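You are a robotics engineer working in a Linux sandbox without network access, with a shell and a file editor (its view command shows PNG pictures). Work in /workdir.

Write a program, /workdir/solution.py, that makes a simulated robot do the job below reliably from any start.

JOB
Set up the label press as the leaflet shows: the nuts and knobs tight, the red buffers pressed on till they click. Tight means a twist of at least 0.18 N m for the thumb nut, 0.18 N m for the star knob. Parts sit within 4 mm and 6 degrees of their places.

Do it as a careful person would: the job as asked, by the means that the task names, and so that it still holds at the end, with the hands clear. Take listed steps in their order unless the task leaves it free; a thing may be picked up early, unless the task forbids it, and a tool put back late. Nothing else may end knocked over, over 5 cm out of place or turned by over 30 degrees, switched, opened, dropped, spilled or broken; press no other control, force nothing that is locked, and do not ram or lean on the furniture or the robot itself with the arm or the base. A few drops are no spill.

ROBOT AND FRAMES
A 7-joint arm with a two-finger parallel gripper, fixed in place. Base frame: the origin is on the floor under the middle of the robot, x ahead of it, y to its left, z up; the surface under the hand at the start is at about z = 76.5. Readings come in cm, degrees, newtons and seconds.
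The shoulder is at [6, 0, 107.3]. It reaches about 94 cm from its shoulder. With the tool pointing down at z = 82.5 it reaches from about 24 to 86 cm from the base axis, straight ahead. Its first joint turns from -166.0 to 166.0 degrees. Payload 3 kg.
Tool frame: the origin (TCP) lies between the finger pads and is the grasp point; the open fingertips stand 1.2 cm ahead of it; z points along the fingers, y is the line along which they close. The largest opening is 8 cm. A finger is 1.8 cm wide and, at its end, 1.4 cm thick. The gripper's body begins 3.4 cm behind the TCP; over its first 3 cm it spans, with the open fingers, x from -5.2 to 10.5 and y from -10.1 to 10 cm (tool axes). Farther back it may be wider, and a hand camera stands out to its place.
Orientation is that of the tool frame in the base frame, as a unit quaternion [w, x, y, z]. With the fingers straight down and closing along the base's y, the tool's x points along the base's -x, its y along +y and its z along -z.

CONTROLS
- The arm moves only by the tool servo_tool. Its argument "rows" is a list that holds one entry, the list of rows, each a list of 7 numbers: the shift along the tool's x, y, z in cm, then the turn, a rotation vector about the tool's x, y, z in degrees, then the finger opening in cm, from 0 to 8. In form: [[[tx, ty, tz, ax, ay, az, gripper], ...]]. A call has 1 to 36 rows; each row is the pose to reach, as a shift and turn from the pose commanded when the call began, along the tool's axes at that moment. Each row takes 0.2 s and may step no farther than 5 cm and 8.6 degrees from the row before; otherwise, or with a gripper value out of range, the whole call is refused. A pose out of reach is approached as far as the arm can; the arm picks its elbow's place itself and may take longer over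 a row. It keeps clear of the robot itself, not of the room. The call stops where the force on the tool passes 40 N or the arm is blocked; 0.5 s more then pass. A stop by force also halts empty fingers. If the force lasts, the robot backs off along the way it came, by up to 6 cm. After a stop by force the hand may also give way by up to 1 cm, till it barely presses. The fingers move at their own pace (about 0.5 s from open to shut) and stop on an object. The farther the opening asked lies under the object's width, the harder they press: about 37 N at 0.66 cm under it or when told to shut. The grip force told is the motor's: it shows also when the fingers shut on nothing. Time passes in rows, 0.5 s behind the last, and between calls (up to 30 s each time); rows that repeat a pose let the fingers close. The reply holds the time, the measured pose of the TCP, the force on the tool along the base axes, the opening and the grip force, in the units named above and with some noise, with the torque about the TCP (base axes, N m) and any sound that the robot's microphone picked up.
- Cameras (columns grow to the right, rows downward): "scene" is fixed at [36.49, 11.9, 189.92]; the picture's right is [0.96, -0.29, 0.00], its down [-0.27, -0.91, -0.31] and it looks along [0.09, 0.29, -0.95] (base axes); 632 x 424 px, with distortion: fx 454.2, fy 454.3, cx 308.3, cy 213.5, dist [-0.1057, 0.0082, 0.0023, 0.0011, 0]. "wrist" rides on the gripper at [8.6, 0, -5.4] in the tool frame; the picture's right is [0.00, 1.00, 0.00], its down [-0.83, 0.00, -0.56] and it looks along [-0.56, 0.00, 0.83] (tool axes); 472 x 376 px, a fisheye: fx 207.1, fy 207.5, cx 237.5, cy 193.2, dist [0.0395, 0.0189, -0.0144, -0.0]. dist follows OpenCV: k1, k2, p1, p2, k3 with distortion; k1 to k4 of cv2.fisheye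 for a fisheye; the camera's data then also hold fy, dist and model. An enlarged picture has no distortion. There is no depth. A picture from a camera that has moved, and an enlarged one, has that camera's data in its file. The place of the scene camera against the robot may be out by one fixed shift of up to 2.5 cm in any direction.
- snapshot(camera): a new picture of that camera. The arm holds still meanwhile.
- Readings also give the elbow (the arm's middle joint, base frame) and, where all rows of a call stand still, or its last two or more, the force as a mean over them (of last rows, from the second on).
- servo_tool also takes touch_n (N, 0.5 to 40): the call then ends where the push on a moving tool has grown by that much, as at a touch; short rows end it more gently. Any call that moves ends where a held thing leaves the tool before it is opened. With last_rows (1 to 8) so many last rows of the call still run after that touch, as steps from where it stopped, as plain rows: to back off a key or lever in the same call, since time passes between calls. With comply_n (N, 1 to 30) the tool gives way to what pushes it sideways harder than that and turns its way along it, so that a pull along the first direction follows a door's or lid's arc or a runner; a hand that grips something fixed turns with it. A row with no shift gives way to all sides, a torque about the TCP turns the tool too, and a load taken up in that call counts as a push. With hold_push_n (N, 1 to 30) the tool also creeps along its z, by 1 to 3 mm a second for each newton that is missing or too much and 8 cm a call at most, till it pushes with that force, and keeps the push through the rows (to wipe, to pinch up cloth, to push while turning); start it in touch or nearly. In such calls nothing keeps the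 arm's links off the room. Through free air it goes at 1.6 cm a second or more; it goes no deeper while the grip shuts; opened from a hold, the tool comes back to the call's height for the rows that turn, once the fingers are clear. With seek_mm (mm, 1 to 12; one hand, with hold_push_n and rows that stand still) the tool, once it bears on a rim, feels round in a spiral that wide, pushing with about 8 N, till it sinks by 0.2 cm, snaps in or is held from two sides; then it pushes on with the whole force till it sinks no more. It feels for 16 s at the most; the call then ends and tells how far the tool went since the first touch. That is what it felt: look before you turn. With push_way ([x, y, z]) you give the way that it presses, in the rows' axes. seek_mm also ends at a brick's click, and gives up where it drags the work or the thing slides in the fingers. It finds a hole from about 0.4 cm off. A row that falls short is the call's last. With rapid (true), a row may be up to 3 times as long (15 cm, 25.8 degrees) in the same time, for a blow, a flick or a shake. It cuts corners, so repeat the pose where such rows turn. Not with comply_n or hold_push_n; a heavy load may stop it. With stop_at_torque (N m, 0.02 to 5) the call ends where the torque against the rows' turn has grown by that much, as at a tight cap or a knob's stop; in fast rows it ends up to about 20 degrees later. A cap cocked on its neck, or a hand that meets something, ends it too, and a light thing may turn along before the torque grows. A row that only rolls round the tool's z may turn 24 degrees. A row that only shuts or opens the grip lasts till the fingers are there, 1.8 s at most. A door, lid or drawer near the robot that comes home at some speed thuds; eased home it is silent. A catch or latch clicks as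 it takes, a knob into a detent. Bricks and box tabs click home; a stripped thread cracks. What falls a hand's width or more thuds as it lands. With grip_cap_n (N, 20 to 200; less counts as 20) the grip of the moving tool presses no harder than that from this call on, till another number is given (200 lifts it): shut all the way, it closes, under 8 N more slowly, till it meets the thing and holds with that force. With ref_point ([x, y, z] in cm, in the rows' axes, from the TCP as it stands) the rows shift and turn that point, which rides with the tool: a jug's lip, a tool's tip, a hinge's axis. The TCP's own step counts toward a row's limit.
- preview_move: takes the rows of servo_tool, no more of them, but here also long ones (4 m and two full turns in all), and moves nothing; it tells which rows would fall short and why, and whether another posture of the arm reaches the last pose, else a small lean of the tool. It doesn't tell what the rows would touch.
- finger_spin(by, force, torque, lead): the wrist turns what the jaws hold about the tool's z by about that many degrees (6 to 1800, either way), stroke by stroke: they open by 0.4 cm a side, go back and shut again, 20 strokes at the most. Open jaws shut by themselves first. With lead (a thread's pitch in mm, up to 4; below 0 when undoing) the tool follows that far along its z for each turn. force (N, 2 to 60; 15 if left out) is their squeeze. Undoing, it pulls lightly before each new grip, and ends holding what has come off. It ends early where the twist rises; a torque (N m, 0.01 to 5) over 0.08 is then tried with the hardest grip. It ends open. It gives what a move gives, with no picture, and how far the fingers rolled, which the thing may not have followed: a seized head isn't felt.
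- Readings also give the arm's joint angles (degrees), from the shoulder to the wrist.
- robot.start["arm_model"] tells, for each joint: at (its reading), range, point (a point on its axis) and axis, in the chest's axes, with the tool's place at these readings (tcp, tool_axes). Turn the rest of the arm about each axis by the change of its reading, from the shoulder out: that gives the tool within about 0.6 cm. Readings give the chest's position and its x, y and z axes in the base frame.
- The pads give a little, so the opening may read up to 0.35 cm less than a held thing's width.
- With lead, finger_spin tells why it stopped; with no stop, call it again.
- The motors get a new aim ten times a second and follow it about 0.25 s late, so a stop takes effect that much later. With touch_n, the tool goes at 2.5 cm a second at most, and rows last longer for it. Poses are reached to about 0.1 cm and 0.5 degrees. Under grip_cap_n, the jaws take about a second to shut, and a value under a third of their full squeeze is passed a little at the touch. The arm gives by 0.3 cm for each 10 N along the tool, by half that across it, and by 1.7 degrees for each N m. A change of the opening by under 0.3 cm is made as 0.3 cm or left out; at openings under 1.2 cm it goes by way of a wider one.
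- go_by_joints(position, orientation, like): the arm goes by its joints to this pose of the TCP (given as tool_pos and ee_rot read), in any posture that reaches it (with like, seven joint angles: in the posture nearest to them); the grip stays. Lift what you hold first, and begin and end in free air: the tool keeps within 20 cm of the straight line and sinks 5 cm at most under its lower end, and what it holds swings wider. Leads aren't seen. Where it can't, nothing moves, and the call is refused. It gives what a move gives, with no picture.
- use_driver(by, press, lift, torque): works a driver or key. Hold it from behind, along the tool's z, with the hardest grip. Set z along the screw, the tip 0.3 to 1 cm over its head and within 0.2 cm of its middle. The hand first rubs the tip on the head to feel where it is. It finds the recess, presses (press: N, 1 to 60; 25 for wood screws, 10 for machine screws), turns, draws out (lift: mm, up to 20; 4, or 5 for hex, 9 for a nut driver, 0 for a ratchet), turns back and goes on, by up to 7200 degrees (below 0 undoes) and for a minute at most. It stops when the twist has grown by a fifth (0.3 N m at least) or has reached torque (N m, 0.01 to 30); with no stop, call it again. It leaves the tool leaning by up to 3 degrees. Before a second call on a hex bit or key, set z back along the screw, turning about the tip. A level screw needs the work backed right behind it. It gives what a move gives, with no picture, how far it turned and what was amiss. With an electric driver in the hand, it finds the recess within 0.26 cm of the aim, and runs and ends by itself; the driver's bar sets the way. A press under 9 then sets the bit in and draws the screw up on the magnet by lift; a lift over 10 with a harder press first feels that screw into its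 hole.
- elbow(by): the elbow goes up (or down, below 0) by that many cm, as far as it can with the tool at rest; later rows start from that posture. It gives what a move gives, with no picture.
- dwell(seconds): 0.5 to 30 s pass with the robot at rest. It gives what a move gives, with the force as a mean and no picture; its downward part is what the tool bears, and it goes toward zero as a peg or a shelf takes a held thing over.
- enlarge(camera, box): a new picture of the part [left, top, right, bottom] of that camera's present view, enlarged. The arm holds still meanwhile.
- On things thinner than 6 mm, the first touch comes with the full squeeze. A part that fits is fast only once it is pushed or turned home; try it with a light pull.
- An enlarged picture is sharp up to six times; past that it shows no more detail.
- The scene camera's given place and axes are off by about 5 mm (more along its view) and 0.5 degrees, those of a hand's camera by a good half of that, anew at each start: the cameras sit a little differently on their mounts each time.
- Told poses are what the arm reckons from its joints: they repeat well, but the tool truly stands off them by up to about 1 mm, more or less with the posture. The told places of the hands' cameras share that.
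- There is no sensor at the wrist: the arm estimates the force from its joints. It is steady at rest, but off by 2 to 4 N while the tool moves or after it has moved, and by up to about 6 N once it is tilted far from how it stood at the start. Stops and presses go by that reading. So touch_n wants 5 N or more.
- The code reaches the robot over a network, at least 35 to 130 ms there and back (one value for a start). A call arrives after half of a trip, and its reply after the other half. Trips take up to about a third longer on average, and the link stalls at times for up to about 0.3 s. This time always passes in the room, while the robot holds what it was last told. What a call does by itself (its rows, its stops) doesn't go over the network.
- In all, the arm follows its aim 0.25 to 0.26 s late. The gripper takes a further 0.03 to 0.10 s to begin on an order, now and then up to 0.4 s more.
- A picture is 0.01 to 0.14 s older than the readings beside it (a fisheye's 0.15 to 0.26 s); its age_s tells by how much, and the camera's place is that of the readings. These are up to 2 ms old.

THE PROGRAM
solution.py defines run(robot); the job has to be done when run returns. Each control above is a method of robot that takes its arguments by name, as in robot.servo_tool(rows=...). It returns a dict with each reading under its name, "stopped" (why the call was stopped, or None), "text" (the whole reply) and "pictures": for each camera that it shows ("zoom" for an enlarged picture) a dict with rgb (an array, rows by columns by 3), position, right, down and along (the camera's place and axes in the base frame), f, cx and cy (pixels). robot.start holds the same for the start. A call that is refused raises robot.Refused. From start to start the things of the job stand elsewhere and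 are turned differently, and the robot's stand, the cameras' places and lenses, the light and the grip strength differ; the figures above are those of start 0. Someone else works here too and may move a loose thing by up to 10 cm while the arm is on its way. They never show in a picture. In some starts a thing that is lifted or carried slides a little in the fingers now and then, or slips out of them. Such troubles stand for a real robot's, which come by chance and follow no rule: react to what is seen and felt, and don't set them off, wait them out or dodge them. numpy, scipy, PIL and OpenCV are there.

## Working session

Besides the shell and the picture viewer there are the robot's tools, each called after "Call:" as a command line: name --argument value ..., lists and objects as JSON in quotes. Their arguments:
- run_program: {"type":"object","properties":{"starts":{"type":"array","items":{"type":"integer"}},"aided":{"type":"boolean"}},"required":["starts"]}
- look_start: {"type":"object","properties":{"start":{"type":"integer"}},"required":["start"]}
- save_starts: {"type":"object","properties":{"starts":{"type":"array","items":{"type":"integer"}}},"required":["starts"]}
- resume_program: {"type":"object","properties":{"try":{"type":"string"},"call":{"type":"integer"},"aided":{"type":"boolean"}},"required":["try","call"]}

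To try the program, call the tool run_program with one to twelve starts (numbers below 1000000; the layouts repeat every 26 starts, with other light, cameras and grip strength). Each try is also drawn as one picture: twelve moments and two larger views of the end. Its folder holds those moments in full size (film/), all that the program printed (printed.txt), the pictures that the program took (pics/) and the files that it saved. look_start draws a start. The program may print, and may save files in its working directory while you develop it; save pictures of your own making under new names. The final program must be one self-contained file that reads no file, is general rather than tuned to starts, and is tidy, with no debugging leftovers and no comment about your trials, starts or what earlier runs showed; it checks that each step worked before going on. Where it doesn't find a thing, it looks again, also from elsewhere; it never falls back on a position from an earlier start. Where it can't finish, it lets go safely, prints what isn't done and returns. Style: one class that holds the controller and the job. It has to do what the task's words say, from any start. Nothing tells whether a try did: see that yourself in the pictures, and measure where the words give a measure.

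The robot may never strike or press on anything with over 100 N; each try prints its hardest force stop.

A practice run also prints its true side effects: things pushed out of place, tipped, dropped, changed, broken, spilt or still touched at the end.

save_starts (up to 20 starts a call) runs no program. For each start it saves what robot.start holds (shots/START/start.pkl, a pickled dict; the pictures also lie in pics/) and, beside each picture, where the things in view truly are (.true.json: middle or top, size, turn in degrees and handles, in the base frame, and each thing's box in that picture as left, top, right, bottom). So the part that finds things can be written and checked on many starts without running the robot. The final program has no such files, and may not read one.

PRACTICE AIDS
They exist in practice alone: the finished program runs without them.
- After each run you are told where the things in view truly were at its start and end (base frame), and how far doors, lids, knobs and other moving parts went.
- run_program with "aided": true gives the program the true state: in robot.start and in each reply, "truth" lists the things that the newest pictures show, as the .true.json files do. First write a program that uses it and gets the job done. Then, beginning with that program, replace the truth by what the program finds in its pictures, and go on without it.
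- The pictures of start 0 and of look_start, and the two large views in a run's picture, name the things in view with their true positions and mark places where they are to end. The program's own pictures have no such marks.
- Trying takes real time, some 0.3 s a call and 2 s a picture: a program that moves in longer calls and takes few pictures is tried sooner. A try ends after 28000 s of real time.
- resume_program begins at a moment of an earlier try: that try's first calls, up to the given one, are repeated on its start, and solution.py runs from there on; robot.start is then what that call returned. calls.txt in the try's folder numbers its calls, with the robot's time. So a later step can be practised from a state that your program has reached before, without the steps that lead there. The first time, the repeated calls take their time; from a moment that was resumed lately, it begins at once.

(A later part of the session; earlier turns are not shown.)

```bash
cd /workdir && sed -n 420,941p src/d_job.py
```

```text
            return (plan.cost if plan else 20) + 60 * max(0, 0.7 - thing.quality)

        part, middle = PARTS[name], None
        for turn in (0, 90, 90):
            if not self.loose(name):
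                self.search(part, middle)
            if self.loose(name):
                middle = middle_of(min(self.loose(name), key=trouble))
                for distance in (18 + part.size.max(), 36):
                    self.scan(middle, distance, turn, part)
                    thing = min((t for t in self.loose(name) if t.quality > 0.55), default=None,
                                key=lambda t: np.linalg.norm(middle_of(t) - middle))
                    if thing and np.linalg.norm(middle_of(thing) - middle) < 12:
                        return thing if thing.quality > 0.72 else self.verified(thing) or thing
                self.things = [t for t in self.things if t.fixed or t.part is not part or t.quality > 0.55]
        raise RuntimeError(f"no loose {name} was found")

    def verified(self, thing):
        """A doubtful thing as it is seen from three sides, or None."""
        thing.quality = min(thing.quality, 0.6)
        return self.examine(thing.part, middle_of(thing), [thing.T])

    def on_board(self, thing):
        return (np.abs(apply(inverse(self.board.T), corners_of(thing))[:, :2]) < BOARD.size[:2] / 2 - 0.3).all(1).any()

    def loose(self, name):
        return [t for t in self.things if t.part.name == name and not t.fixed]

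    def placed(self, name):
        return next(t for t in self.things if t.part.name == name and t.fixed)

    def forget(self, thing):
        self.things = [t for t in self.things if t is not thing]

    # ------------------------------------------------------------ planning

    def grasps(self, thing, without=(), extra=()):
        """The ways to take a thing, the best first. A skewed grasp turns the thing as the fingers shut."""
        relief, others = self.relief(0, without, extra), self.relief(0, [thing, *without], extra)
        roomy, out = np.maximum(relief, self.relief(0.6, [thing, *without], extra)), []
        sunk = min(0, headroom(others, apply(thing.T, thing.part.points))) - 0.3
        for (spare, turn, penalty), hold in itertools.product(STYLES, thing.part.grips):
            if any(turn) and hold.width > 3 or any(grasp.cost < penalty + hold.cost - 6 for grasp in out):
                continue
            point, opening = apply(thing.T, hold.point), min(8.0, hold.width + spare)
            deepest = -0.35 if hold.across is None and abs(thing.T[2, 2]) < 0.9 else 1.0
            for (yaw, slope), tilt in itertools.product(closings(thing, hold), TILTS):
                level, axes = hand_pose(point, yaw, tilt), upright(0, 0, 0, yaw)
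                skew = apply(axes, turn)
                T, after = about(point, skew) @ about(point, slope * axes[:3, 0]) @ level, about(point, skew) @ thing.T
                if not in_reach(raised(T, 0.5)) or any(turn) and headroom(others, apply(after, thing.part.points)) < sunk:
                    continue
                points = hand_points(T, opening)
                least = max(0.0, 0.16 - headroom(relief, points))
                most = point[2] + min(hold.depth - 0.7, deepest) - apply(level, finger_skin(round(opening, 1)))[:, 2].min()
                for lift in np.arange(least, min(most, least + 1.0), 0.3):
                    cost = penalty + hold.cost + self.dislike(T) + 0.8 * lift + 1.5 * (headroom(roomy, points) < -lift)
                    out.append(Record(T=raised(T, lift), inside=inverse(raised(T, lift)) @ after, hold=hold,
                                      opening=opening, skew=skew, cost=cost))
        return sorted(out, key=lambda grasp: grasp.cost)

    def ease(self, thing, without=(), extra=()):
        """The cost of the best way to take a thing."""
        return min((grasp.cost for grasp in self.grasps(thing, without, extra)), default=40)

    def suits(self, part, T, width, relief):
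        """Whether the hand can put a part home in this pose."""
        lean = 2.5 if part.name in SCREWED else 12 if part.name in PRESSED else 26
        return (hand_lean(T) < lean and abs(T[2, 1]) < 0.15 and in_reach(T)
                and headroom(relief, hand_points(T, min(8.0, width + 1.0))) > 0.03)

    def plan(self, thing, goals):
        """The best grasp with which a thing can be brought straight to one of the goals, or None."""
        relief, roomy = self.relief(without=[thing]), self.relief(0.5, without=[thing])
        best = None
        for grasp in self.grasps(thing):
            if grasp.cost > (best.cost if best else 9):
                break
            for goal in goals if hand_lean(goals[0] @ inverse(grasp.inside)) < 26 else []:
                T = goal @ inverse(grasp.inside)
                cost = grasp.cost + self.dislike(T) + abs(wrist_of(T)[1] - wrist_of(grasp.T)[1]) / 400
                if thing.part.name in SCREWED:
                    cost += abs(wrist_of(T)[1] - 170) / 60
                if not (best and cost > best.cost) and self.suits(thing.part, T, grasp.hold.width, relief):
                    cost += 1.5 * (headroom(roomy, hand_points(T, min(8.0, grasp.hold.width + 1.0))) < 0)
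                    if not (best and cost > best.cost):
                        best = Record(grasp=grasp, goal=goal, cost=cost)
        return best

    def free_spots(self, part, near, without=(), avoid=None):
        """A few places on the table with room for a part and for the hand, the handiest first."""
        def distances(free):
            return cv2.distanceTransform(free.astype(np.uint8), cv2.DIST_L2, 5)[map_cells(spots)] * CELL

        spots = np.array([self.on_table(x, y) for x in range(-50, 51) for y in range(-16, 21)])
        relief, out = self.relief(without=without), []
        room = distances(self.ground & (relief <= self.table + 0.01)) - np.linalg.norm(part.size[:2]) / 2
        reach = np.linalg.norm((spots - SHOULDER)[:, :2], axis=1)
        cost = (np.clip(4 - room, 0, None) + np.clip(13 - distances(relief < self.table + 3.5), 0, None) / 3
                + np.clip(np.abs(reach - 57) - 13, 0, None) / 2 + np.linalg.norm(spots - near, axis=1) / 30)
        if avoid is not None:
            cost += np.clip(16 - np.linalg.norm(spots - avoid, axis=1), 0, None)
        for index in np.argsort(cost):
            if room[index] > 0.5 and len(out) < 6 and all(np.linalg.norm(spots[index] - s.point) > 6 for s in out):
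                out.append(Record(point=spots[index], cost=cost[index]))
        return out

    def landing(self, part, inside, width, spots, relief, as_taken):
        """The best way to set a held part down on one of the spots, or None.

        It is stood upright, or at a slant from which it falls upright. Failing that, a part that is upside down
        is laid on its side, or the part is put down with the hand tilted as it was taken; a lying part is given
        room for the leaning hand that is to stand it up.
        """
        def fits(T):
            return in_reach(T) and headroom(relief, hand_points(T, min(8.0, width + 1.0))) > -0.05

        level = heading((-inside[2, 2], inside[0, 2]))
        base = part.corners[part.corners[:, 2] < 0.01]
        tipping = heading((part.middle[2], np.ptp(base[:, :2], axis=0).min() / 2))
        tilts = [(level - np.sign(level) * slant, slant / 4) for slant in range(0, int(np.clip(tipping - 7, 1, 41)), 5)]
        if abs(level) > 150:
            tilts += [(level - np.sign(level) * (90 + slant), 15 + slant / 4) for slant in range(0, 21, 5)]
        best, tilts = None, tilts * int(abs(inside[1, 2]) < 0.3) + [(as_taken, 40)]
        for (tilt, penalty), spot, yaw in itertools.product(tilts, spots, range(0, 360, 30)):
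            if -35 < tilt < 95 and not (best and penalty + spot.cost > best.cost):
                goal = hand_pose((0, 0, 0), yaw, tilt) @ inside
                goal[:3, 3] += spot.point - (*apply(goal, part.middle)[:2], apply(goal, part.corners)[:, 2].min())
                T = goal @ inverse(inside)
                cost = penalty + spot.cost + self.dislike(T) + abs(wrist_of(T)[1] - 70) / 300
                if not (best and cost > best.cost) and fits(T):
                    if abs(goal[2, 2]) < 0.4:
                        cost += 8 * (not fits(hand_pose(apply(goal, part.middle) + Z, heading(goal[:3, 2]), -22)))
                    if not (best and cost > best.cost):
                        best = Record(goal=goal, cost=cost)
        return best

    def plan_shift(self, thing, avoid=None):
        """The best grasp with which a thing can be set down on a free spot, or None."""
        spots = self.free_spots(thing.part, middle_of(thing), [thing], avoid)
        relief, best, tried = self.relief(0.3, without=[thing]), None, set()
        for grasp in self.grasps(thing) if spots else []:
            way = (*grasp.inside[:3, 2].round(1), *apply(grasp.inside, thing.part.middle).round(1)[[0, 2]])
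            if way not in tried and not (best and grasp.cost + spots[0].cost > best.cost):
                tried.add(way)
                landing = self.landing(thing.part, grasp.inside, grasp.hold.width, spots, relief, hand_tilt(grasp.T))
                if landing and not (best and grasp.cost + landing.cost > best.cost):
                    best = Record(grasp=grasp, spots=spots, cost=grasp.cost + landing.cost)
        return best

    def plan_drag(self, thing):
        """A way to slide a thing into the open with the shut fingertips on its top, or None."""
        relief, own = self.relief(without=[thing]), relief_of([thing], self.table)
        roomy, points = self.relief(0.4, without=[thing]), apply(thing.T, thing.part.points)
        hands = []
        for hold, yaw, tilt in itertools.product(thing.part.grips, range(0, 360, 15), (0, 15, -15, 30, 42)):
            point = apply(thing.T, hold.point)
            T = hand_pose((*point[:2], own[map_cells(point)]), yaw, tilt)
            T = pose(T[:3, 3] - apply(T, (-0.9 * np.sign(tilt), 0, 1.2))) @ T
            if in_reach(T) and headroom(np.maximum(roomy, own), hand_points(T, 0.0)) > -0.2:
                hands.append((self.dislike(T) + np.linalg.norm((point - middle_of(thing))[:2]), T))
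        best = None
        for length, way in itertools.product((3, 6, 10), range(0, 360, 30)):
            shifts = np.arange(1, length + 1)[:, None] * upright(0, 0, 0, way)[:3, 0]
            if self.ground[map_cells(middle_of(thing) + shifts[-1])] and all(
                    headroom(relief, points + shift) > -0.2 for shift in shifts):
                cost = self.ease(Record(part=thing.part, T=pose(shifts[-1]) @ thing.T), [thing]) + length / 3
                for effort, T in sorted(hands, key=lambda hand: hand[0]):
                    if cost + effort > (best.cost if best else 35):
                        break
                    if all(in_reach(pose(s) @ T) and headroom(roomy, hand_points(T, 0.0) + s) > 0.1 for s in shifts):
                        best = Record(T=T, shift=shifts[-1], cost=cost + effort)
        return best

    def boxed_in(self, part, goal):
        """The loose things that would be hard to take with a part at its goal."""
        loose, placed = [t for t in self.things if not t.fixed and t.part.grips], [Record(part=part, T=goal)]
        near = [t for t in loose if t.quality > 0.7 and np.linalg.norm(middle_of(t) - goal[:3, 3]) < 24]
        return [t for t in near if self.ease(t, [o for o in loose if o is not t], placed)
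                > max(8, self.ease(t, [o for o in loose if o is not t]) + 2)]

    # ------------------------------------------------------------ handling

    def holding(self):
        return self.held is not None and self.opening == 0 and self.reply["width"] > self.held.hold.width - 0.7

    def held_pose(self):
        return self.tool @ self.held.inside

    def pick(self, thing, grasp):
        """Takes a thing up, after a last look from just above it."""
        part, inside = thing.part, inverse(grasp.T) @ thing.T
        self.opening = grasp.opening
        self.travel(raised(grasp.T, corners_of(thing)[:, 2].max() + 3.0 - grasp.T[2, 3]))
        seen = fit([self.close_up(corners_of(thing))], part.shape, thing.T, (0.2, 0.2, 0, 0, 0, 3),
                   (0.3, 0.2, 0.1, 0.06), screens=self.screens(middle_of(thing), 10, thing))
        print("  pick", part.name, "support %.2f" % seen.support, seen.change.round(2)[[0, 1, 5]], "tilt %.0f" % hand_lean(grasp.T), "roll %.0f" % wrist_of(grasp.T)[1], "w", grasp.hold.width, "cost %.1f" % grasp.cost)  # dev
        if seen.support < 0.45:
            raise RuntimeError(f"the {part.name} is not where it was")
        thing.T = seen.T
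        goal = thing.T @ inverse(inside)
        above = raised(goal, self.tool[2, 3] - goal[2, 3] - 0.6)
        self.shunned.append(goal)
        if not self.follow([above] + between(above, goal, 0.5) + [goal] * 2, touch_n=10):
            if np.linalg.norm((self.tool - goal)[:3, 3]) > 0.3:
                raise RuntimeError(f"the fingers met something on their way to the {part.name}")
            self.move(raised(self.tool, 0.2))
        self.set_fingers(0.0)
        inside = inverse(self.tool) @ about(apply(thing.T, grasp.hold.point), grasp.skew) @ thing.T
        inside[1, 3] -= apply(inside, grasp.hold.point)[1]
        self.held = Record(part=part, hold=grasp.hold, inside=inside, tilt=hand_tilt(goal))
        print("   width", self.reply["width"], "grip", self.reply["grip_force"], "F", self.reply["force"], "at", apply(inside, grasp.hold.point).round(2))  # dev
        self.forget(thing)
        if not self.holding():
            raise RuntimeError(f"the fingers missed the {part.name}")
        self.shunned.pop()
        self.move(raised(self.tool, 2.0), 0.7)

    def check_hold(self):
        """Measures how the held part sits in the fingers, where it may have slid or turned."""
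        part, before, axes = self.held.part, self.held_pose(), self.tool[:3, :3]
        view = self.close_up(np.vstack([apply(raised(before, z), part.corners) for z in (-0.8, 0.2)]))
        pivot = pose(apply(before, self.held.hold.point)) @ turned_only(self.tool)
        reaches = (0.3, 0.2, 0.12, 0.08, 0.05)
        firm = fit([view], part.shape, before, (0.15, 0.1, 0.03, 1, 1, 2), reaches, axes)
        slips = [(0, 0, 0)] if firm.support > 0.8 else itertools.product((0, 0.5, -0.5), (0, 0.5, 1), (0, 10, -10))
        slid = max((fit([view], part.shape, pivot @ pose((x, 0, z), (0, turn, 0)) @ inverse(pivot) @ before,
                        (0.4, 0.1, 0.4, 2, 6, 2), (0.4, *reaches), axes) for x, z, turn in slips), key=lambda f: f.support)
        seen = slid if slid.support > firm.support + 0.07 else firm
        print("   in hand %.2f" % firm.support, firm.change.round(2), "| free %.2f" % slid.support, ((slid.T - before)[:3, 3] @ axes).round(2), (turn_of(slid.T @ inverse(before)) @ axes).round(1), "SLID" * (seen is slid))  # dev
        if seen.support < 0.45:
            raise RuntimeError(f"the {part.name} can't be made out in the fingers")
< truncated lines 233-238 >
... 1.3) @ inverse(self.held.inside))
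        self.check_hold()
        return entry

    def downward(self):
        return [float(v) for v in -self.tool[2, :3]]

    def gap_to(self, goal):
        return float(self.held_pose()[2, 3] - goal[2, 3])

    def lower(self, goal, force=7):
        """Lowers the held part on to its goal till it touches; tells how far above the goal it stopped."""
        seat = goal @ inverse(self.held.inside)
        start = raised(seat, self.tool[2, 3] - seat[2, 3] - 0.1)
        self.follow(between(self.tool, start) + between(start, raised(seat, -0.7), 0.2), touch_n=force)
        print("   lowered: gap %.2f" % self.gap_to(goal), "off", (inverse(goal) @ self.held_pose())[:2, 3].round(2), turn_of(inverse(goal) @ self.held_pose()).round(1), "F", self.reply["force"], self.reply.get("sound", ""))  # dev
        return self.gap_to(goal)

    def push(self, goal):
        """Presses the held part down lightly; tells how far above the goal it then is."""
        self.follow([self.tool] * 8, hold_push_n=8, push_way=self.downward())
        print("   push: gap %.2f" % self.gap_to(goal), "off", (inverse(goal) @ self.held_pose())[:2, 3].round(2), "F", self.reply["force"])  # dev
        return self.gap_to(goal)

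    def feel_in(self, goal, force=10):
        """Feels round for the hole, pressing straight down; tells how far above the goal the part then is."""
        self.follow([self.tool] * 3, hold_push_n=force, seek_mm=3, push_way=self.downward())
        print("   seek: gap %.2f" % self.gap_to(goal), "off", (inverse(goal) @ self.held_pose())[:2, 3].round(2), "F", self.reply["force"], [l for l in self.reply["text"].split("\n") if "click" in l or "sound" in l or "heard" in l])  # dev
        return self.gap_to(goal)

    def start_thread(self, goal):
        """Turns the held nut or knob on its stud under a light push; tells whether it then resists a light pull."""
        if self.gap_to(goal) > 0.9:
            return False
        axis, turn = self.held_pose(), min(270, wrist_of(self.tool)[1] + 95)
        self.follow([axis @ upright(0, 0, 0, -angle) @ inverse(self.held.inside) for angle in np.arange(8, turn, 8)],
                    hold_push_n=6)
        before = self.tool
        print("   rolled: gap %.2f" % self.gap_to(goal), "off", (inverse(goal) @ self.held_pose())[:2, 3].round(2), "F", self.reply["force"])  # dev
        self.follow(between(before, raised(before, 0.45), 0.15))
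        rise = self.tool[2, 3] - before[2, 3]
        print("   pulled: rise %.2f" % rise, "F", self.reply["force"])  # dev
        self.follow([raised(self.tool, -0.27)] * 2)
        return rise < 0.27

    def press_home(self, goal):
        """Presses the held buffer on to its pin; tells whether it clicked."""
        for force in (20, 30):
            self.feel_in(goal, force)
            if "snap" in self.reply["text"] or "click" in self.reply["text"]:
                return True
        return self.gap_to(goal) < 0.1

    def seat(self, goal):
        """Brings the held part on to its studs or into its seat."""
        name = self.held.part.name
        for _ in range(3):
            entry = self.hover(goal)
            if not self.suits(self.held.part, raised(goal, 0.15) @ inverse(self.held.inside), self.held.hold.width, self.relief()):
                raise RuntimeError(f"the {name} has turned in the fingers")
            for height in (0.9, 0.65, 0.4):
                self.move(raised(goal, entry + height) @ inverse(self.held.inside), 0.3)
            print("   over: entry %.2f" % entry, "off", (inverse(goal) @ self.held_pose())[:2, 3].round(2))  # dev
            gap = self.lower(goal)
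            if name in SCREWED:
                seated = self.start_thread(goal)
            elif name in PRESSED:
                seated = self.press_home(goal)
            else:
                seated = gap < 0.3 or self.push(goal) < 0.3 or self.feel_in(goal) < 0.3 or self.lower(goal, 12) < 0.4
            if seated:
                return
        raise RuntimeError(f"the {name} did not go on")

    def let_go(self, T):
        """Opens the fingers a little and lifts them clear of the part, which is taken to be at T."""
        thing = Record(part=self.held.part, T=T, fixed=False, quality=0.6)
        self.set_fingers(min(8.0, self.held.hold.width + 1.0))
        self.held = None
        self.things.append(thing)
        clear = raised(self.tool, max(corners_of(thing)[:, 2].max() + 3.5 - self.tool[2, 3], 2))
        self.follow(between(self.tool, clear, 1.0) + [clear])
        return thing

    def set_down(self, spots):
        """Sets the held part down on one of the spots."""
        held, goal = self.held, None
        for measured in (False, True):
            spots = spots if goal is None else sorted(spots, key=lambda s: np.linalg.norm(s.point - goal[:3, 3]))[:1]
            landing = self.landing(held.part, held.inside, held.hold.width, spots, self.relief(0.3), held.tilt)
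            if landing is None and goal is None:
                raise RuntimeError(f"there is no room for the {held.part.name}")
            goal = landing.goal if landing else goal
            self.travel(raised(goal, 1.5) @ inverse(held.inside))
            if not measured:
                with contextlib.suppress(RuntimeError):
                    self.check_hold()
        self.lower(goal)
        self.let_go(self.held_pose())

    def drag(self, thing, plan):
        """Slides a thing over the table under the shut fingertips."""
        self.set_fingers(0.0)
        self.travel(raised(plan.T, 1.0))
        if self.follow(between(self.tool, raised(plan.T, -0.8), 0.2), touch_n=6):
            raise RuntimeError(f"the {thing.part.name} is not where it was")
        self.follow(between(self.tool, pose(plan.shift) @ self.tool, 0.4), hold_push_n=7, push_way=self.downward())
        print("   dragged", plan.shift.round(1), self.reply["force"])  # dev
        thing.T, thing.quality = pose(plan.shift) @ thing.T, 0.6
        self.shunned.append(plan.T)
        self.move(raised(self.tool, 4), 1.0)
        self.set_fingers(8.0)

    def sits_at(self, thing, goal, height):
        """Whether a thing is seen to sit level at its goal, or no more than that height over it."""
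        part, screens = thing.part, self.screens(goal[:3, 3], 12, thing)
        yaws = range(0, 72, 12) if part.name == "knob" else [0]
        starts = [thing.T @ upright(0, 0, z, yaw) for z in np.arange(0, height, 0.45) for yaw in yaws]
        self.set_fingers(8.0)
        for again in (False, True, True):
            if again:
                self.look_at(middle_of(thing), 18, 90)
            view = self.close_up(np.vstack([apply(raised(goal, z), part.corners) for z in (0, height)]))
            seen = max((fit([view], part.shape, T, (0.15, 0.15, 0.1, 1, 1, 3), (0.3, 0.2, 0.1, 0.06), screens=screens)
                        for T in starts), key=lambda fitted: fitted.support)
            error = inverse(goal) @ seen.T
            print("   placed support %.2f" % seen.support, error[:3, 3].round(2), turn_of(error).round(1))  # dev
            if seen.support > 0.55 and np.hypot(*error[:2, 3]) < 0.38 and error[2, 3] < height and error[2, 2] > 0.997:
                thing.T = upright(*seen.T[:2, 3], goal[2, 3], heading(seen.T[:3, 0]))
                return True
        return False

    def recover(self):
        """Gets the hand free after a setback: a part that is still held is set down, a lost one is looked for."""
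        if self.holding():
            self.set_down(self.free_spots(self.held.part, self.tool[:3, 3]))
            return
        below = np.array([*self.tool[:2, 3], self.table])
        if self.opening < 0.1:
            self.set_fingers(min(8.0, self.reply["width"] + 2.0))
        lost, self.held = self.held, None
        self.move(raised(self.tool, max(self.table + 12 - self.tool[2, 3], 1)), 1.5)
        if self.ground is not None:
            self.scan(below, 32)
            self.search(lost.part if lost else PARTS[STEPS[self.done][0]], below + Z)

    # ------------------------------------------------------------ tightening

    def reach_round(self, thing, height):
        """Brings the open fingers round a nut or knob on its stud, with the wrist wound back."""
        T = hand_pose(thing.T[:3, 3] + height * Z, 0)
        T = about(T[:3, 3], (150 - wrist_of(T)[1]) * Z) @ T
        self.set_fingers(thing.part.size[0] + 1.6)
        if np.linalg.norm((self.tool - T)[:3, 3]) > 1:
            self.travel(raised(T, 3))
            self.move(raised(T, 1.5), 0.5)
        self.move(T, 0.5)

    def spin(self, thing):
        """Spins a nut or knob some way down its stud, and rolls the hand back from the end of its last joint."""
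        self.reach_round(thing, SPIN_HEIGHT + SPIN / 3600 * PITCH_MM)
        self.read(self.robot.finger_spin(by=SPIN, torque=TWIST, lead=PITCH_MM))
        print("   spin: at", (self.tool - thing.T)[:3, 3].round(2), self.reply["joint angles"], self.reply["text"].split("chest axes")[1].split("\n")[1:], self.reply["time"])  # dev
        self.set_fingers(self.opening)
        self.follow([self.tool @ upright(0, 0, 0, -turn) for turn in np.arange(0, self.reply["joint angles"][6], 8)])

    def stands_firm(self, thing):
        """Turns a nut or knob on with the hardest grip; True once it stays and forces the fingers over a corner.

        That takes a twist of the squeeze times the length of a flat, which is more than the job asks for.
        """
        self.reach_round(thing, SPIN_HEIGHT)
        self.set_fingers(0.0)
        step = inverse(self.tool) @ about(thing.T[:3, 3], -7 * Z) @ self.tool
        widths, twists = [], []
        while len(widths) < 32 and self.follow([self.tool @ step] * 2):
            widths.append(self.reply["width"])
            twists.append(self.reply["torque"][2])
            if widths[-1] > min(widths) + 0.09 or min(twists[-2:]) > max(twists[0], 0) + 0.5:
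                print("   firm", widths, twists, self.reply["force"], self.reply["grip_force"])  # dev
                return True
        print("   not firm", widths, twists, self.reply["force"])  # dev
        return False

    def tighten(self, thing):
        """Runs a started nut or knob down till it is tight, and looks whether it sits on its seat."""
        self.spin(thing)
        for _ in range(3):
            self.spin(thing)
            if self.stands_firm(thing):
                self.set_fingers(thing.part.size[0] + 1.6)
                self.move(raised(self.tool, 3.5), 1.0)
                return self.sits_at(thing, thing.T, 0.25)
        raise RuntimeError(f"the {thing.part.name} did not come tight")

    # ------------------------------------------------------------ the job

    def make_way(self, thing):
        """Moves a part that can't be fitted from where it lies, or else one that is in its way."""
        name, middle = thing.part.name, middle_of(thing)
        plan = self.plan_shift(thing)
        if plan is None:
            others = sorted((t for t in self.things if t is not thing and not t.fixed and t.part.grips),
                            key=lambda t: np.linalg.norm(corners_of(t) - middle, axis=1).min())
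            blocking = next((others[:n] for n in range(1, 5) if self.ease(thing, others[:n]) < 15), [])
            thing, plan = next(((t, p) for t in blocking[::-1] if (p := self.plan_shift(t, middle))), (thing, None))
        if plan:
            print("  shifting", thing.part.name)  # dev
            self.pick(thing, plan.grasp)
            self.set_down(plan.spots)
        elif name not in TIPPY and (plan := self.plan_drag(thing)):
            self.drag(thing, plan)
        else:
            raise RuntimeError(f"the {name} can't be taken where it lies")

    def install(self, name, host, place):
        """One attempt at a step of the leaflet; False if it only prepared the way."""
        if host != "board":
            self.remeasure(self.placed(host))
        goals = like_poses(PARTS[name], self.placed(host).T @ upright(*place))
        leeway = 0.85 if name in SCREWED else 0.3
        for stray in [t for t in self.things if not t.fixed and t.part.grips and self.on_board(t)]:
            thing = self.verified(stray)
            self.forget(stray)
            if thing is None:
                continue
            goal = min(goals, key=lambda T: np.linalg.norm(T - thing.T))
            if thing.part.name == name and np.linalg.norm(goal - thing.T) < 1 and self.sits_at(thing, goal, leeway):
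                thing.fixed = True
            else:
                self.make_way(thing)
            return thing.fixed
        for other in self.boxed_in(PARTS[name], goals[0]):
            if other.part.name != name or len(self.loose(name)) > 1:
                other.quality = 0.7
                self.make_way(other)
                return False
        thing = self.locate(name, goals)
        plan = self.plan(thing, goals)
        if plan is None:
            self.make_way(thing)
            return False
        self.pick(thing, plan.grasp)
        self.seat(plan.goal)
        thing = self.let_go(upright(*self.held_pose()[:2, 3], plan.goal[2, 3], heading(self.held_pose()[:3, 0])))
        thing.fixed = self.sits_at(thing, plan.goal, leeway)
        if not thing.fixed:
            raise RuntimeError(f"the {name} does not sit in its place")
        return True

    def persist(self, action, *arguments):
        """Tries an action till it reports success, freeing the hand after each setback."""
        setback = False
        for _ in range(ATTEMPTS):
            try:
                if setback:
                    self.recover()
                setback = False
                if action(*arguments):
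                    return True
            except (RuntimeError, self.robot.Refused) as trouble:
                print("Setback:", trouble)
                setback = True
        return False

    def work(self):
        if self.ground is not None or self.persist(self.get_bearings):
            while self.done < len(STEPS) and self.persist(self.install, *STEPS[self.done]):
                if STEPS[self.done][0] in SCREWED and not self.persist(self.tighten, self.things[-1]):
                    break
                self.done += 1
        with contextlib.suppress(RuntimeError, self.robot.Refused):
            if self.held:
                self.recover()
        with contextlib.suppress(RuntimeError, self.robot.Refused):
            if self.holding():
                self.follow(between(self.tool, raised(self.tool, self.table - self.tool[2, 3]), 0.5), touch_n=7)
                self.let_go(self.held_pose())
            self.move(raised(self.tool, max(self.table + 25 - self.tool[2, 3], 1)))
        left = [name for name, _, _ in STEPS[self.done:]]
        print("Not done: " + ", ".join(left) if left else "The label press is set up.")


def run(robot):
    LabelPress(robot).work()
```

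```bash
cd /workdir && cat src/a_geo.py
```

```text
import contextlib
import functools
import itertools
from types import SimpleNamespace as Record

import cv2
import numpy as np
from scipy.spatial import ConvexHull
from scipy.spatial.transform import Rotation

# ---------------------------------------------------------------- frames
# Lengths are in cm and angles in degrees. A pose is a 4 x 4 matrix.


def pose(shift=(0, 0, 0), turn=(0, 0, 0)):
    out = np.eye(4)
    out[:3, :3] = Rotation.from_rotvec(turn, degrees=True).as_matrix()
    out[:3, 3] = shift
    return out


def upright(x, y, z, yaw=0.0):
    return pose((x, y, z), (0, 0, yaw))


def inverse(T):
    out = np.eye(4)
    out[:3, :3] = T[:3, :3].T
    out[:3, 3] = -T[:3, :3].T @ T[:3, 3]
    return out


def about(point, turn):
    """The motion that turns things about a point."""
    return pose(point, turn) @ pose(-np.asarray(point))


def turned_only(T):
    out = T.copy()
    out[:3, 3] = 0
    return out


def apply(T, points):
    return np.asarray(points, float) @ T[:3, :3].T + T[:3, 3]


def turn_of(T):
    return Rotation.from_matrix(T[:3, :3]).as_rotvec(degrees=True)


def unit(v):
    v = np.asarray(v, float)
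    return v / np.maximum(np.linalg.norm(v, axis=-1, keepdims=True), 1e-9)


def turn_between(a, b):
    """The least turn that takes one direction to another."""
    return unit(np.cross(a, b)) * np.degrees(np.arctan2(np.linalg.norm(np.cross(a, b)), a @ b))


def heading(v):
    return float(np.degrees(np.arctan2(v[1], v[0])))


def wrap(angle, period=360.0):
    return (angle + period / 2) % period - period / 2


# ---------------------------------------------------------------- cameras

GAMMA = 2.2


def make_view(picture):
    """A picture with its camera: T is the camera's pose (right, down, along)."""
    axes = np.array([picture["right"], picture["down"], picture["along"]], float).T
    u, _, vt = np.linalg.svd(axes)
    T = np.eye(4)
    T[:3, :3], T[:3, 3] = u @ vt, picture["position"]
    light = cv2.GaussianBlur(picture["rgb"].astype(np.float32) ** GAMMA, (0, 0), 0.7)
    return Record(rgb=picture["rgb"], light=light, T=T, hand=[], lens=picture.get("model"), dist=picture.get("dist"),
                  f=np.array([picture["f"], picture.get("fy", picture["f"])]),
                  c=np.array([picture["cx"], picture["cy"]]))


def to_pixels(view, v):
    """Pixels of points given in the camera's axes."""
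    if view.lens == "fisheye":
        r = np.maximum(np.hypot(v[..., 0], v[..., 1]), 1e-9)
        a = np.arctan2(r, v[..., 2])
        bent = np.where(a < 1.09, a * np.polyval([*view.dist[::-1], 1.0], a * a), 3.0)
        return view.c + view.f * v[..., :2] * (bent / r)[..., None]
    xy = v[..., :2] / np.maximum(v[..., 2:], 1e-3)
    if view.lens == "radial":
        k1, k2, p1, p2, k3 = view.dist
        x, y = xy[..., 0], xy[..., 1]
        r2 = x * x + y * y
        gain = np.where(r2 < 1.5, 1 + r2 * (k1 + r2 * (k2 + r2 * k3)), 1.0)
        xy = np.stack([x * gain + 2 * p1 * x * y + p2 * (r2 + 2 * x * x),
                       y * gain + p1 * (r2 + 2 * y * y) + 2 * p2 * x * y], -1)
    return view.c + view.f * xy


def project(view, points):
    return to_pixels(view, apply(inverse(view.T), points))


def in_picture(view, pixels, margin=0):
    h, w = view.rgb.shape[:2]
    return ((pixels >= margin) & (pixels <= np.array([w, h]) - 1 - margin)).all(-1)


def sample(image, pixels):
    flat = np.clip(pixels, -1e4, 1e4).astype(np.float32).reshape(pixels.shape[0], -1, 2)
    out = cv2.remap(image, flat[..., 0], flat[..., 1], cv2.INTER_LINEAR, borderMode=cv2.BORDER_REPLICATE)
    return out.reshape(pixels.shape[:-1] + image.shape[2:])


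# ---------------------------------------------------------------- shapes
# A shape holds points on its sharp edges (with the edges' directions), its round
# sides (whose outline depends on the eye) and the convex solids that it is made of.

SPACING = 0.15


def shape(*pieces, edges=(), sides=(), solids=()):
    return Record(edges=[*edges] + [e for p in pieces for e in p.edges],
                  sides=[*sides] + [s for p in pieces for s in p.sides],
                  solids=[*solids] + [s for p in pieces for s in p.solids])


def moved(T, item):
    R = T[:3, :3]
    return shape(edges=[(apply(T, p), t @ R.T) for p, t in item.edges],
                 sides=[(apply(T, a), apply(T, b), ra, rb) for a, b, ra, rb in item.sides],
                 solids=[Record(corners=apply(T, s.corners), normals=s.normals @ R.T,
                                offsets=s.offsets + s.normals @ R.T @ T[:3, 3]) for s in item.solids])


def line(a, b, trim=0.12):
    a, b = np.array(a, float), np.array(b, float)
    length = np.linalg.norm(b - a)
    count = int(np.clip(length / SPACING + 0.37, 3, 40))
    points = a + np.linspace(trim, length - trim, count)[:, None] * unit(b - a)
    return shape(edges=[(points, np.tile(unit(b - a), (count, 1)))])


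def loop(x, y, z, radius):
    """A level closed edge; radius is a number or a function of the angle."""
    at = radius if callable(radius) else lambda angle: radius + 0 * angle
    count = int(np.clip(2 * np.pi * at(0.0) / SPACING, 24, 60))
    angle = (np.arange(count) + 0.5) * 2 * np.pi / count

    def point(a):
        return np.column_stack([x + at(a) * np.cos(a), y + at(a) * np.sin(a), z + 0 * a])
    return shape(edges=[(point(angle), unit(point(angle + 0.01) - point(angle - 0.01)))])


def frame(xs, ys, z, trim=0.12):
    corners = [(xs[0], ys[0], z), (xs[1], ys[0], z), (xs[1], ys[1], z), (xs[0], ys[1], z)]
    return shape(*[line(a, b, trim) for a, b in zip(corners, corners[1:] + corners[:1])])


def solid(corners):
    """The convex body round some points, without marked edges."""
    corners = np.array(corners, float)
    faces = np.unique(ConvexHull(corners).equations.round(6) + 0.0, axis=0)
    return shape(solids=[Record(corners=corners, normals=faces[:, :3], offsets=-faces[:, 3])])


def brick(xs, ys, zs):
    return solid(list(itertools.product(xs, ys, zs)))


def box(xs, ys, zs, trim=0.12):
    posts = [line((x, y, zs[0]), (x, y, zs[1])) for x in xs for y in ys] if trim < 0.3 else []
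    return shape(brick(xs, ys, zs), frame(xs, ys, zs[0], trim), frame(xs, ys, zs[1], trim), *posts)


def cushion(xs, ys, zs, radius):
    """A box with rounded edges."""
    core = [np.array(c) for c in itertools.product(*[(a + radius, b - radius) for a, b in (xs, ys, zs)])]
    sides = [(a, b, radius, radius) for a, b in itertools.combinations(core, 2) if (a != b).sum() == 1]
    return shape(solid([c + radius * way for c in core for way in (*np.eye(3), *-np.eye(3))]), sides=sides)


def drum(x, y, zs, radius, top=None):
    """An upright cylinder, or a cone if it has another radius at its top, without marked edges."""
    return solid([(x + r * np.cos(angle), y + r * np.sin(angle), z)
                  for r, z in zip((radius, top or radius), zs) for angle in np.arange(12) * np.pi / 6])


def rod(x, y, zs, radius, top=None):
    side = (np.array([x, y, zs[0]], float), np.array([x, y, zs[1]], float), radius, top or radius)
    return shape(drum(x, y, zs, radius, top), sides=[side])


def skin(boxes, grow, spacing):
    """Points all over the faces of some boxes."""
    out = []
    for spans in boxes:
        ticks = [np.linspace(a - grow, b + grow, int((b - a + 2 * grow) / spacing) + 2) for a, b in spans]
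        grid = np.stack(np.meshgrid(*ticks, indexing="ij"), -1)
        inner = np.zeros(grid.shape[:3], bool)
        inner[1:-1, 1:-1, 1:-1] = True
        out.append(grid[~inner])
    return np.vstack(out)


def body_points(item):
    """Points all over a shape's convex pieces."""
    out = []
    for s in item.solids:
        points = skin([list(zip(s.corners.min(0), s.corners.max(0)))], 0, 0.3)
        out += [s.corners, points[(points @ s.normals.T < s.offsets + 0.02).all(1)]]
    return np.vstack(out)


def outline(item, eye):
    """Points and directions of all edges of a shape, for an eye given in the shape's frame."""
    points, tangents = [p for p, _ in item.edges], [t for _, t in item.edges]
    for a, b, ra, rb in item.sides:
        axis, length = unit(b - a), np.linalg.norm(b - a)
        away = (eye - a) - ((eye - a) @ axis) * axis
        lean = (ra + (rb - ra) * ((eye - a) @ axis) / length) / max(np.linalg.norm(away), 1e-6)
        if abs(lean) < 0.95:
            share = np.linspace(0.08, 0.92, int(np.clip(length / SPACING + 0.37, 3, 20)))[:, None]
            for sign in (1, -1):
                out = lean * unit(away) + sign * np.sqrt(1 - lean ** 2) * np.cross(axis, unit(away))
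                points.append((a + ra * out) * (1 - share) + (b + rb * out) * share)
                tangents.append(np.tile(unit(b - a + (rb - ra) * out), (len(share), 1)))
    return np.vstack(points), np.vstack(tangents)


def hidden(points, eye, solids, grow):
    """Which points lie behind or inside the solids, each grown by that much."""
    out = np.zeros(len(points), bool)
    rays = eye - points
    for s in solids:
        gap, rate = s.offsets + grow - points @ s.normals.T, rays @ s.normals.T
        reach = gap / np.where(np.abs(rate) < 1e-9, 1e-9, rate)
        enter = np.where(rate <= -1e-9, reach, 0).max(1).clip(0)
        out |= enter < np.where(rate > -1e-9, reach, 1).min(1).clip(None, 1)
    return out


# ---------------------------------------------------------------- fitting shapes to pictures


def find_edges(view, item, T, reach, screens=()):
    """Looks for the visible edges of a shape at pose T within reach (cm) of where they should be."""
    eye = apply(inverse(T), view.T[:3, 3])
    points, tangents = outline(item, eye)
    world = apply(T, points)
    pixels = project(view, world)
    seen = in_picture(view, pixels, 4) & ~hidden(points, eye, item.solids, -0.02)
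    seen &= ~hidden(world, view.T[:3, 3], screens, 0.08)
    along = project(view, apply(T, points + 0.01 * tangents)) - pixels
    scale = view.f[0] / apply(inverse(view.T), world)[:, 2].clip(1)
    index = np.flatnonzero(seen & (np.linalg.norm(along, axis=1) > 0.002 * scale))
    along, pixels, scale = unit(along[index]), pixels[index], scale[index]
    across = along[:, ::-1] * (1, -1)
    found = Record(view=view, index=index, points=points[index], across=across, scale=scale,
                   pixels=pixels, strength=np.zeros(len(index)))
    if len(index) == 0:
        return found
    span = np.clip(reach * scale, 2.0, 60.0)
    steps = np.arange(-np.ceil(span.max()) - 2, np.ceil(span.max()) + 2.1, 0.5)
    grid = (pixels[:, None, None] + steps[None, :, None, None] * across[:, None, None]
            + np.array([-2.0, -1.0, 0.0, 1.0, 2.0])[None, None, :, None] * along[:, None, None])
    light = sample(view.light, grid).mean(2)
    slope, contrast = (np.linalg.norm(p[:, 4:] - p[:, :-4], axis=2) for p in (light, np.sqrt(light ** (1 / GAMMA) + 8)))
    steps = steps[2:-2]
    peak = (slope >= np.roll(slope, 1, 1)) & (slope >= np.roll(slope, -1, 1)) & (np.abs(steps) <= span[:, None])
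    merit = peak * np.minimum(contrast, 2.0 + 0.1 * contrast) * np.exp(-(steps / span[:, None]) ** 2)
    best, rows = merit.argmax(1).clip(1, len(steps) - 2), np.arange(len(index))
    left, middle, right = (slope[rows, best + k] for k in (-1, 0, 1))
    offset = steps[best] + 0.25 * np.clip((left - right) / np.minimum(left - 2 * middle + right, -1e-6), -1, 1)
    found.pixels = pixels + offset[:, None] * across
    found.strength = np.where(merit[rows, best] > 0, np.clip((contrast[rows, best] - 0.3) / 0.9, 0, 1), 0)
    return found


def fit(views, item, T, spread, reaches, axes=np.eye(3), screens=(), mount_spread=None):
    """Fits the pose of a shape to its edges in pictures, and with mount_spread the camera's mount too.

    spread says how far the pose may be off: shifts along the axes, then turns about them.
    The result's support is the share of the visible edges that were found in their place.
    """
    sigma = np.maximum(np.r_[spread, np.zeros(6) if mount_spread is None else mount_spread], 1e-5)
    start, cameras, x = T, [view.T for view in views], np.zeros(12)
    for reach in reaches:
        normal, pull, found, total = np.diag(sigma ** -2.0), -x / sigma ** 2, 0.0, 0
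        for view in views:
            edges = find_edges(view, item, T, reach, [*screens, *view.hand])
            world = apply(T, edges.points)
            local = apply(inverse(view.T), world)
            misses = [((to_pixels(view, local + step) - edges.pixels) * edges.across).sum(1) / edges.scale
                      for step in np.vstack([np.zeros(3), 1e-3 * np.eye(3)])]
            miss, slope = misses[0], (np.array(misses[1:]) - misses[0]).T / 1e-3
            outward = slope @ view.T[:3, :3].T
            rates = np.hstack([outward @ axes, np.radians(np.cross(world - T[:3, 3], outward)) @ axes,
                               -slope, -np.radians(np.cross(local, slope))])
            weight = edges.strength / (1 + (miss / np.maximum(reach / 2, 0.8 / edges.scale)) ** 2) ** 2
            weight *= 10 / max(len(miss), 40) / (0.015 ** 2 + (0.25 / edges.scale) ** 2)
            normal += (rates.T * weight) @ rates
            pull -= (rates.T * weight) @ miss
            found += edges.strength @ (np.abs(miss) < 0.04 + 0.7 / edges.scale)
            total += len(miss)
        x += np.linalg.solve(normal, pull)
        T = pose(start[:3, 3] + axes @ x[:3], axes @ x[3:6]) @ turned_only(start)
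        if mount_spread is not None:
            for view, camera in zip(views, cameras):
                view.T = camera @ pose(x[6:9], x[9:])
    return Record(T=T, support=found / max(total, 1), found=found, change=x[:6], mount=pose(x[6:9], x[9:]))
```

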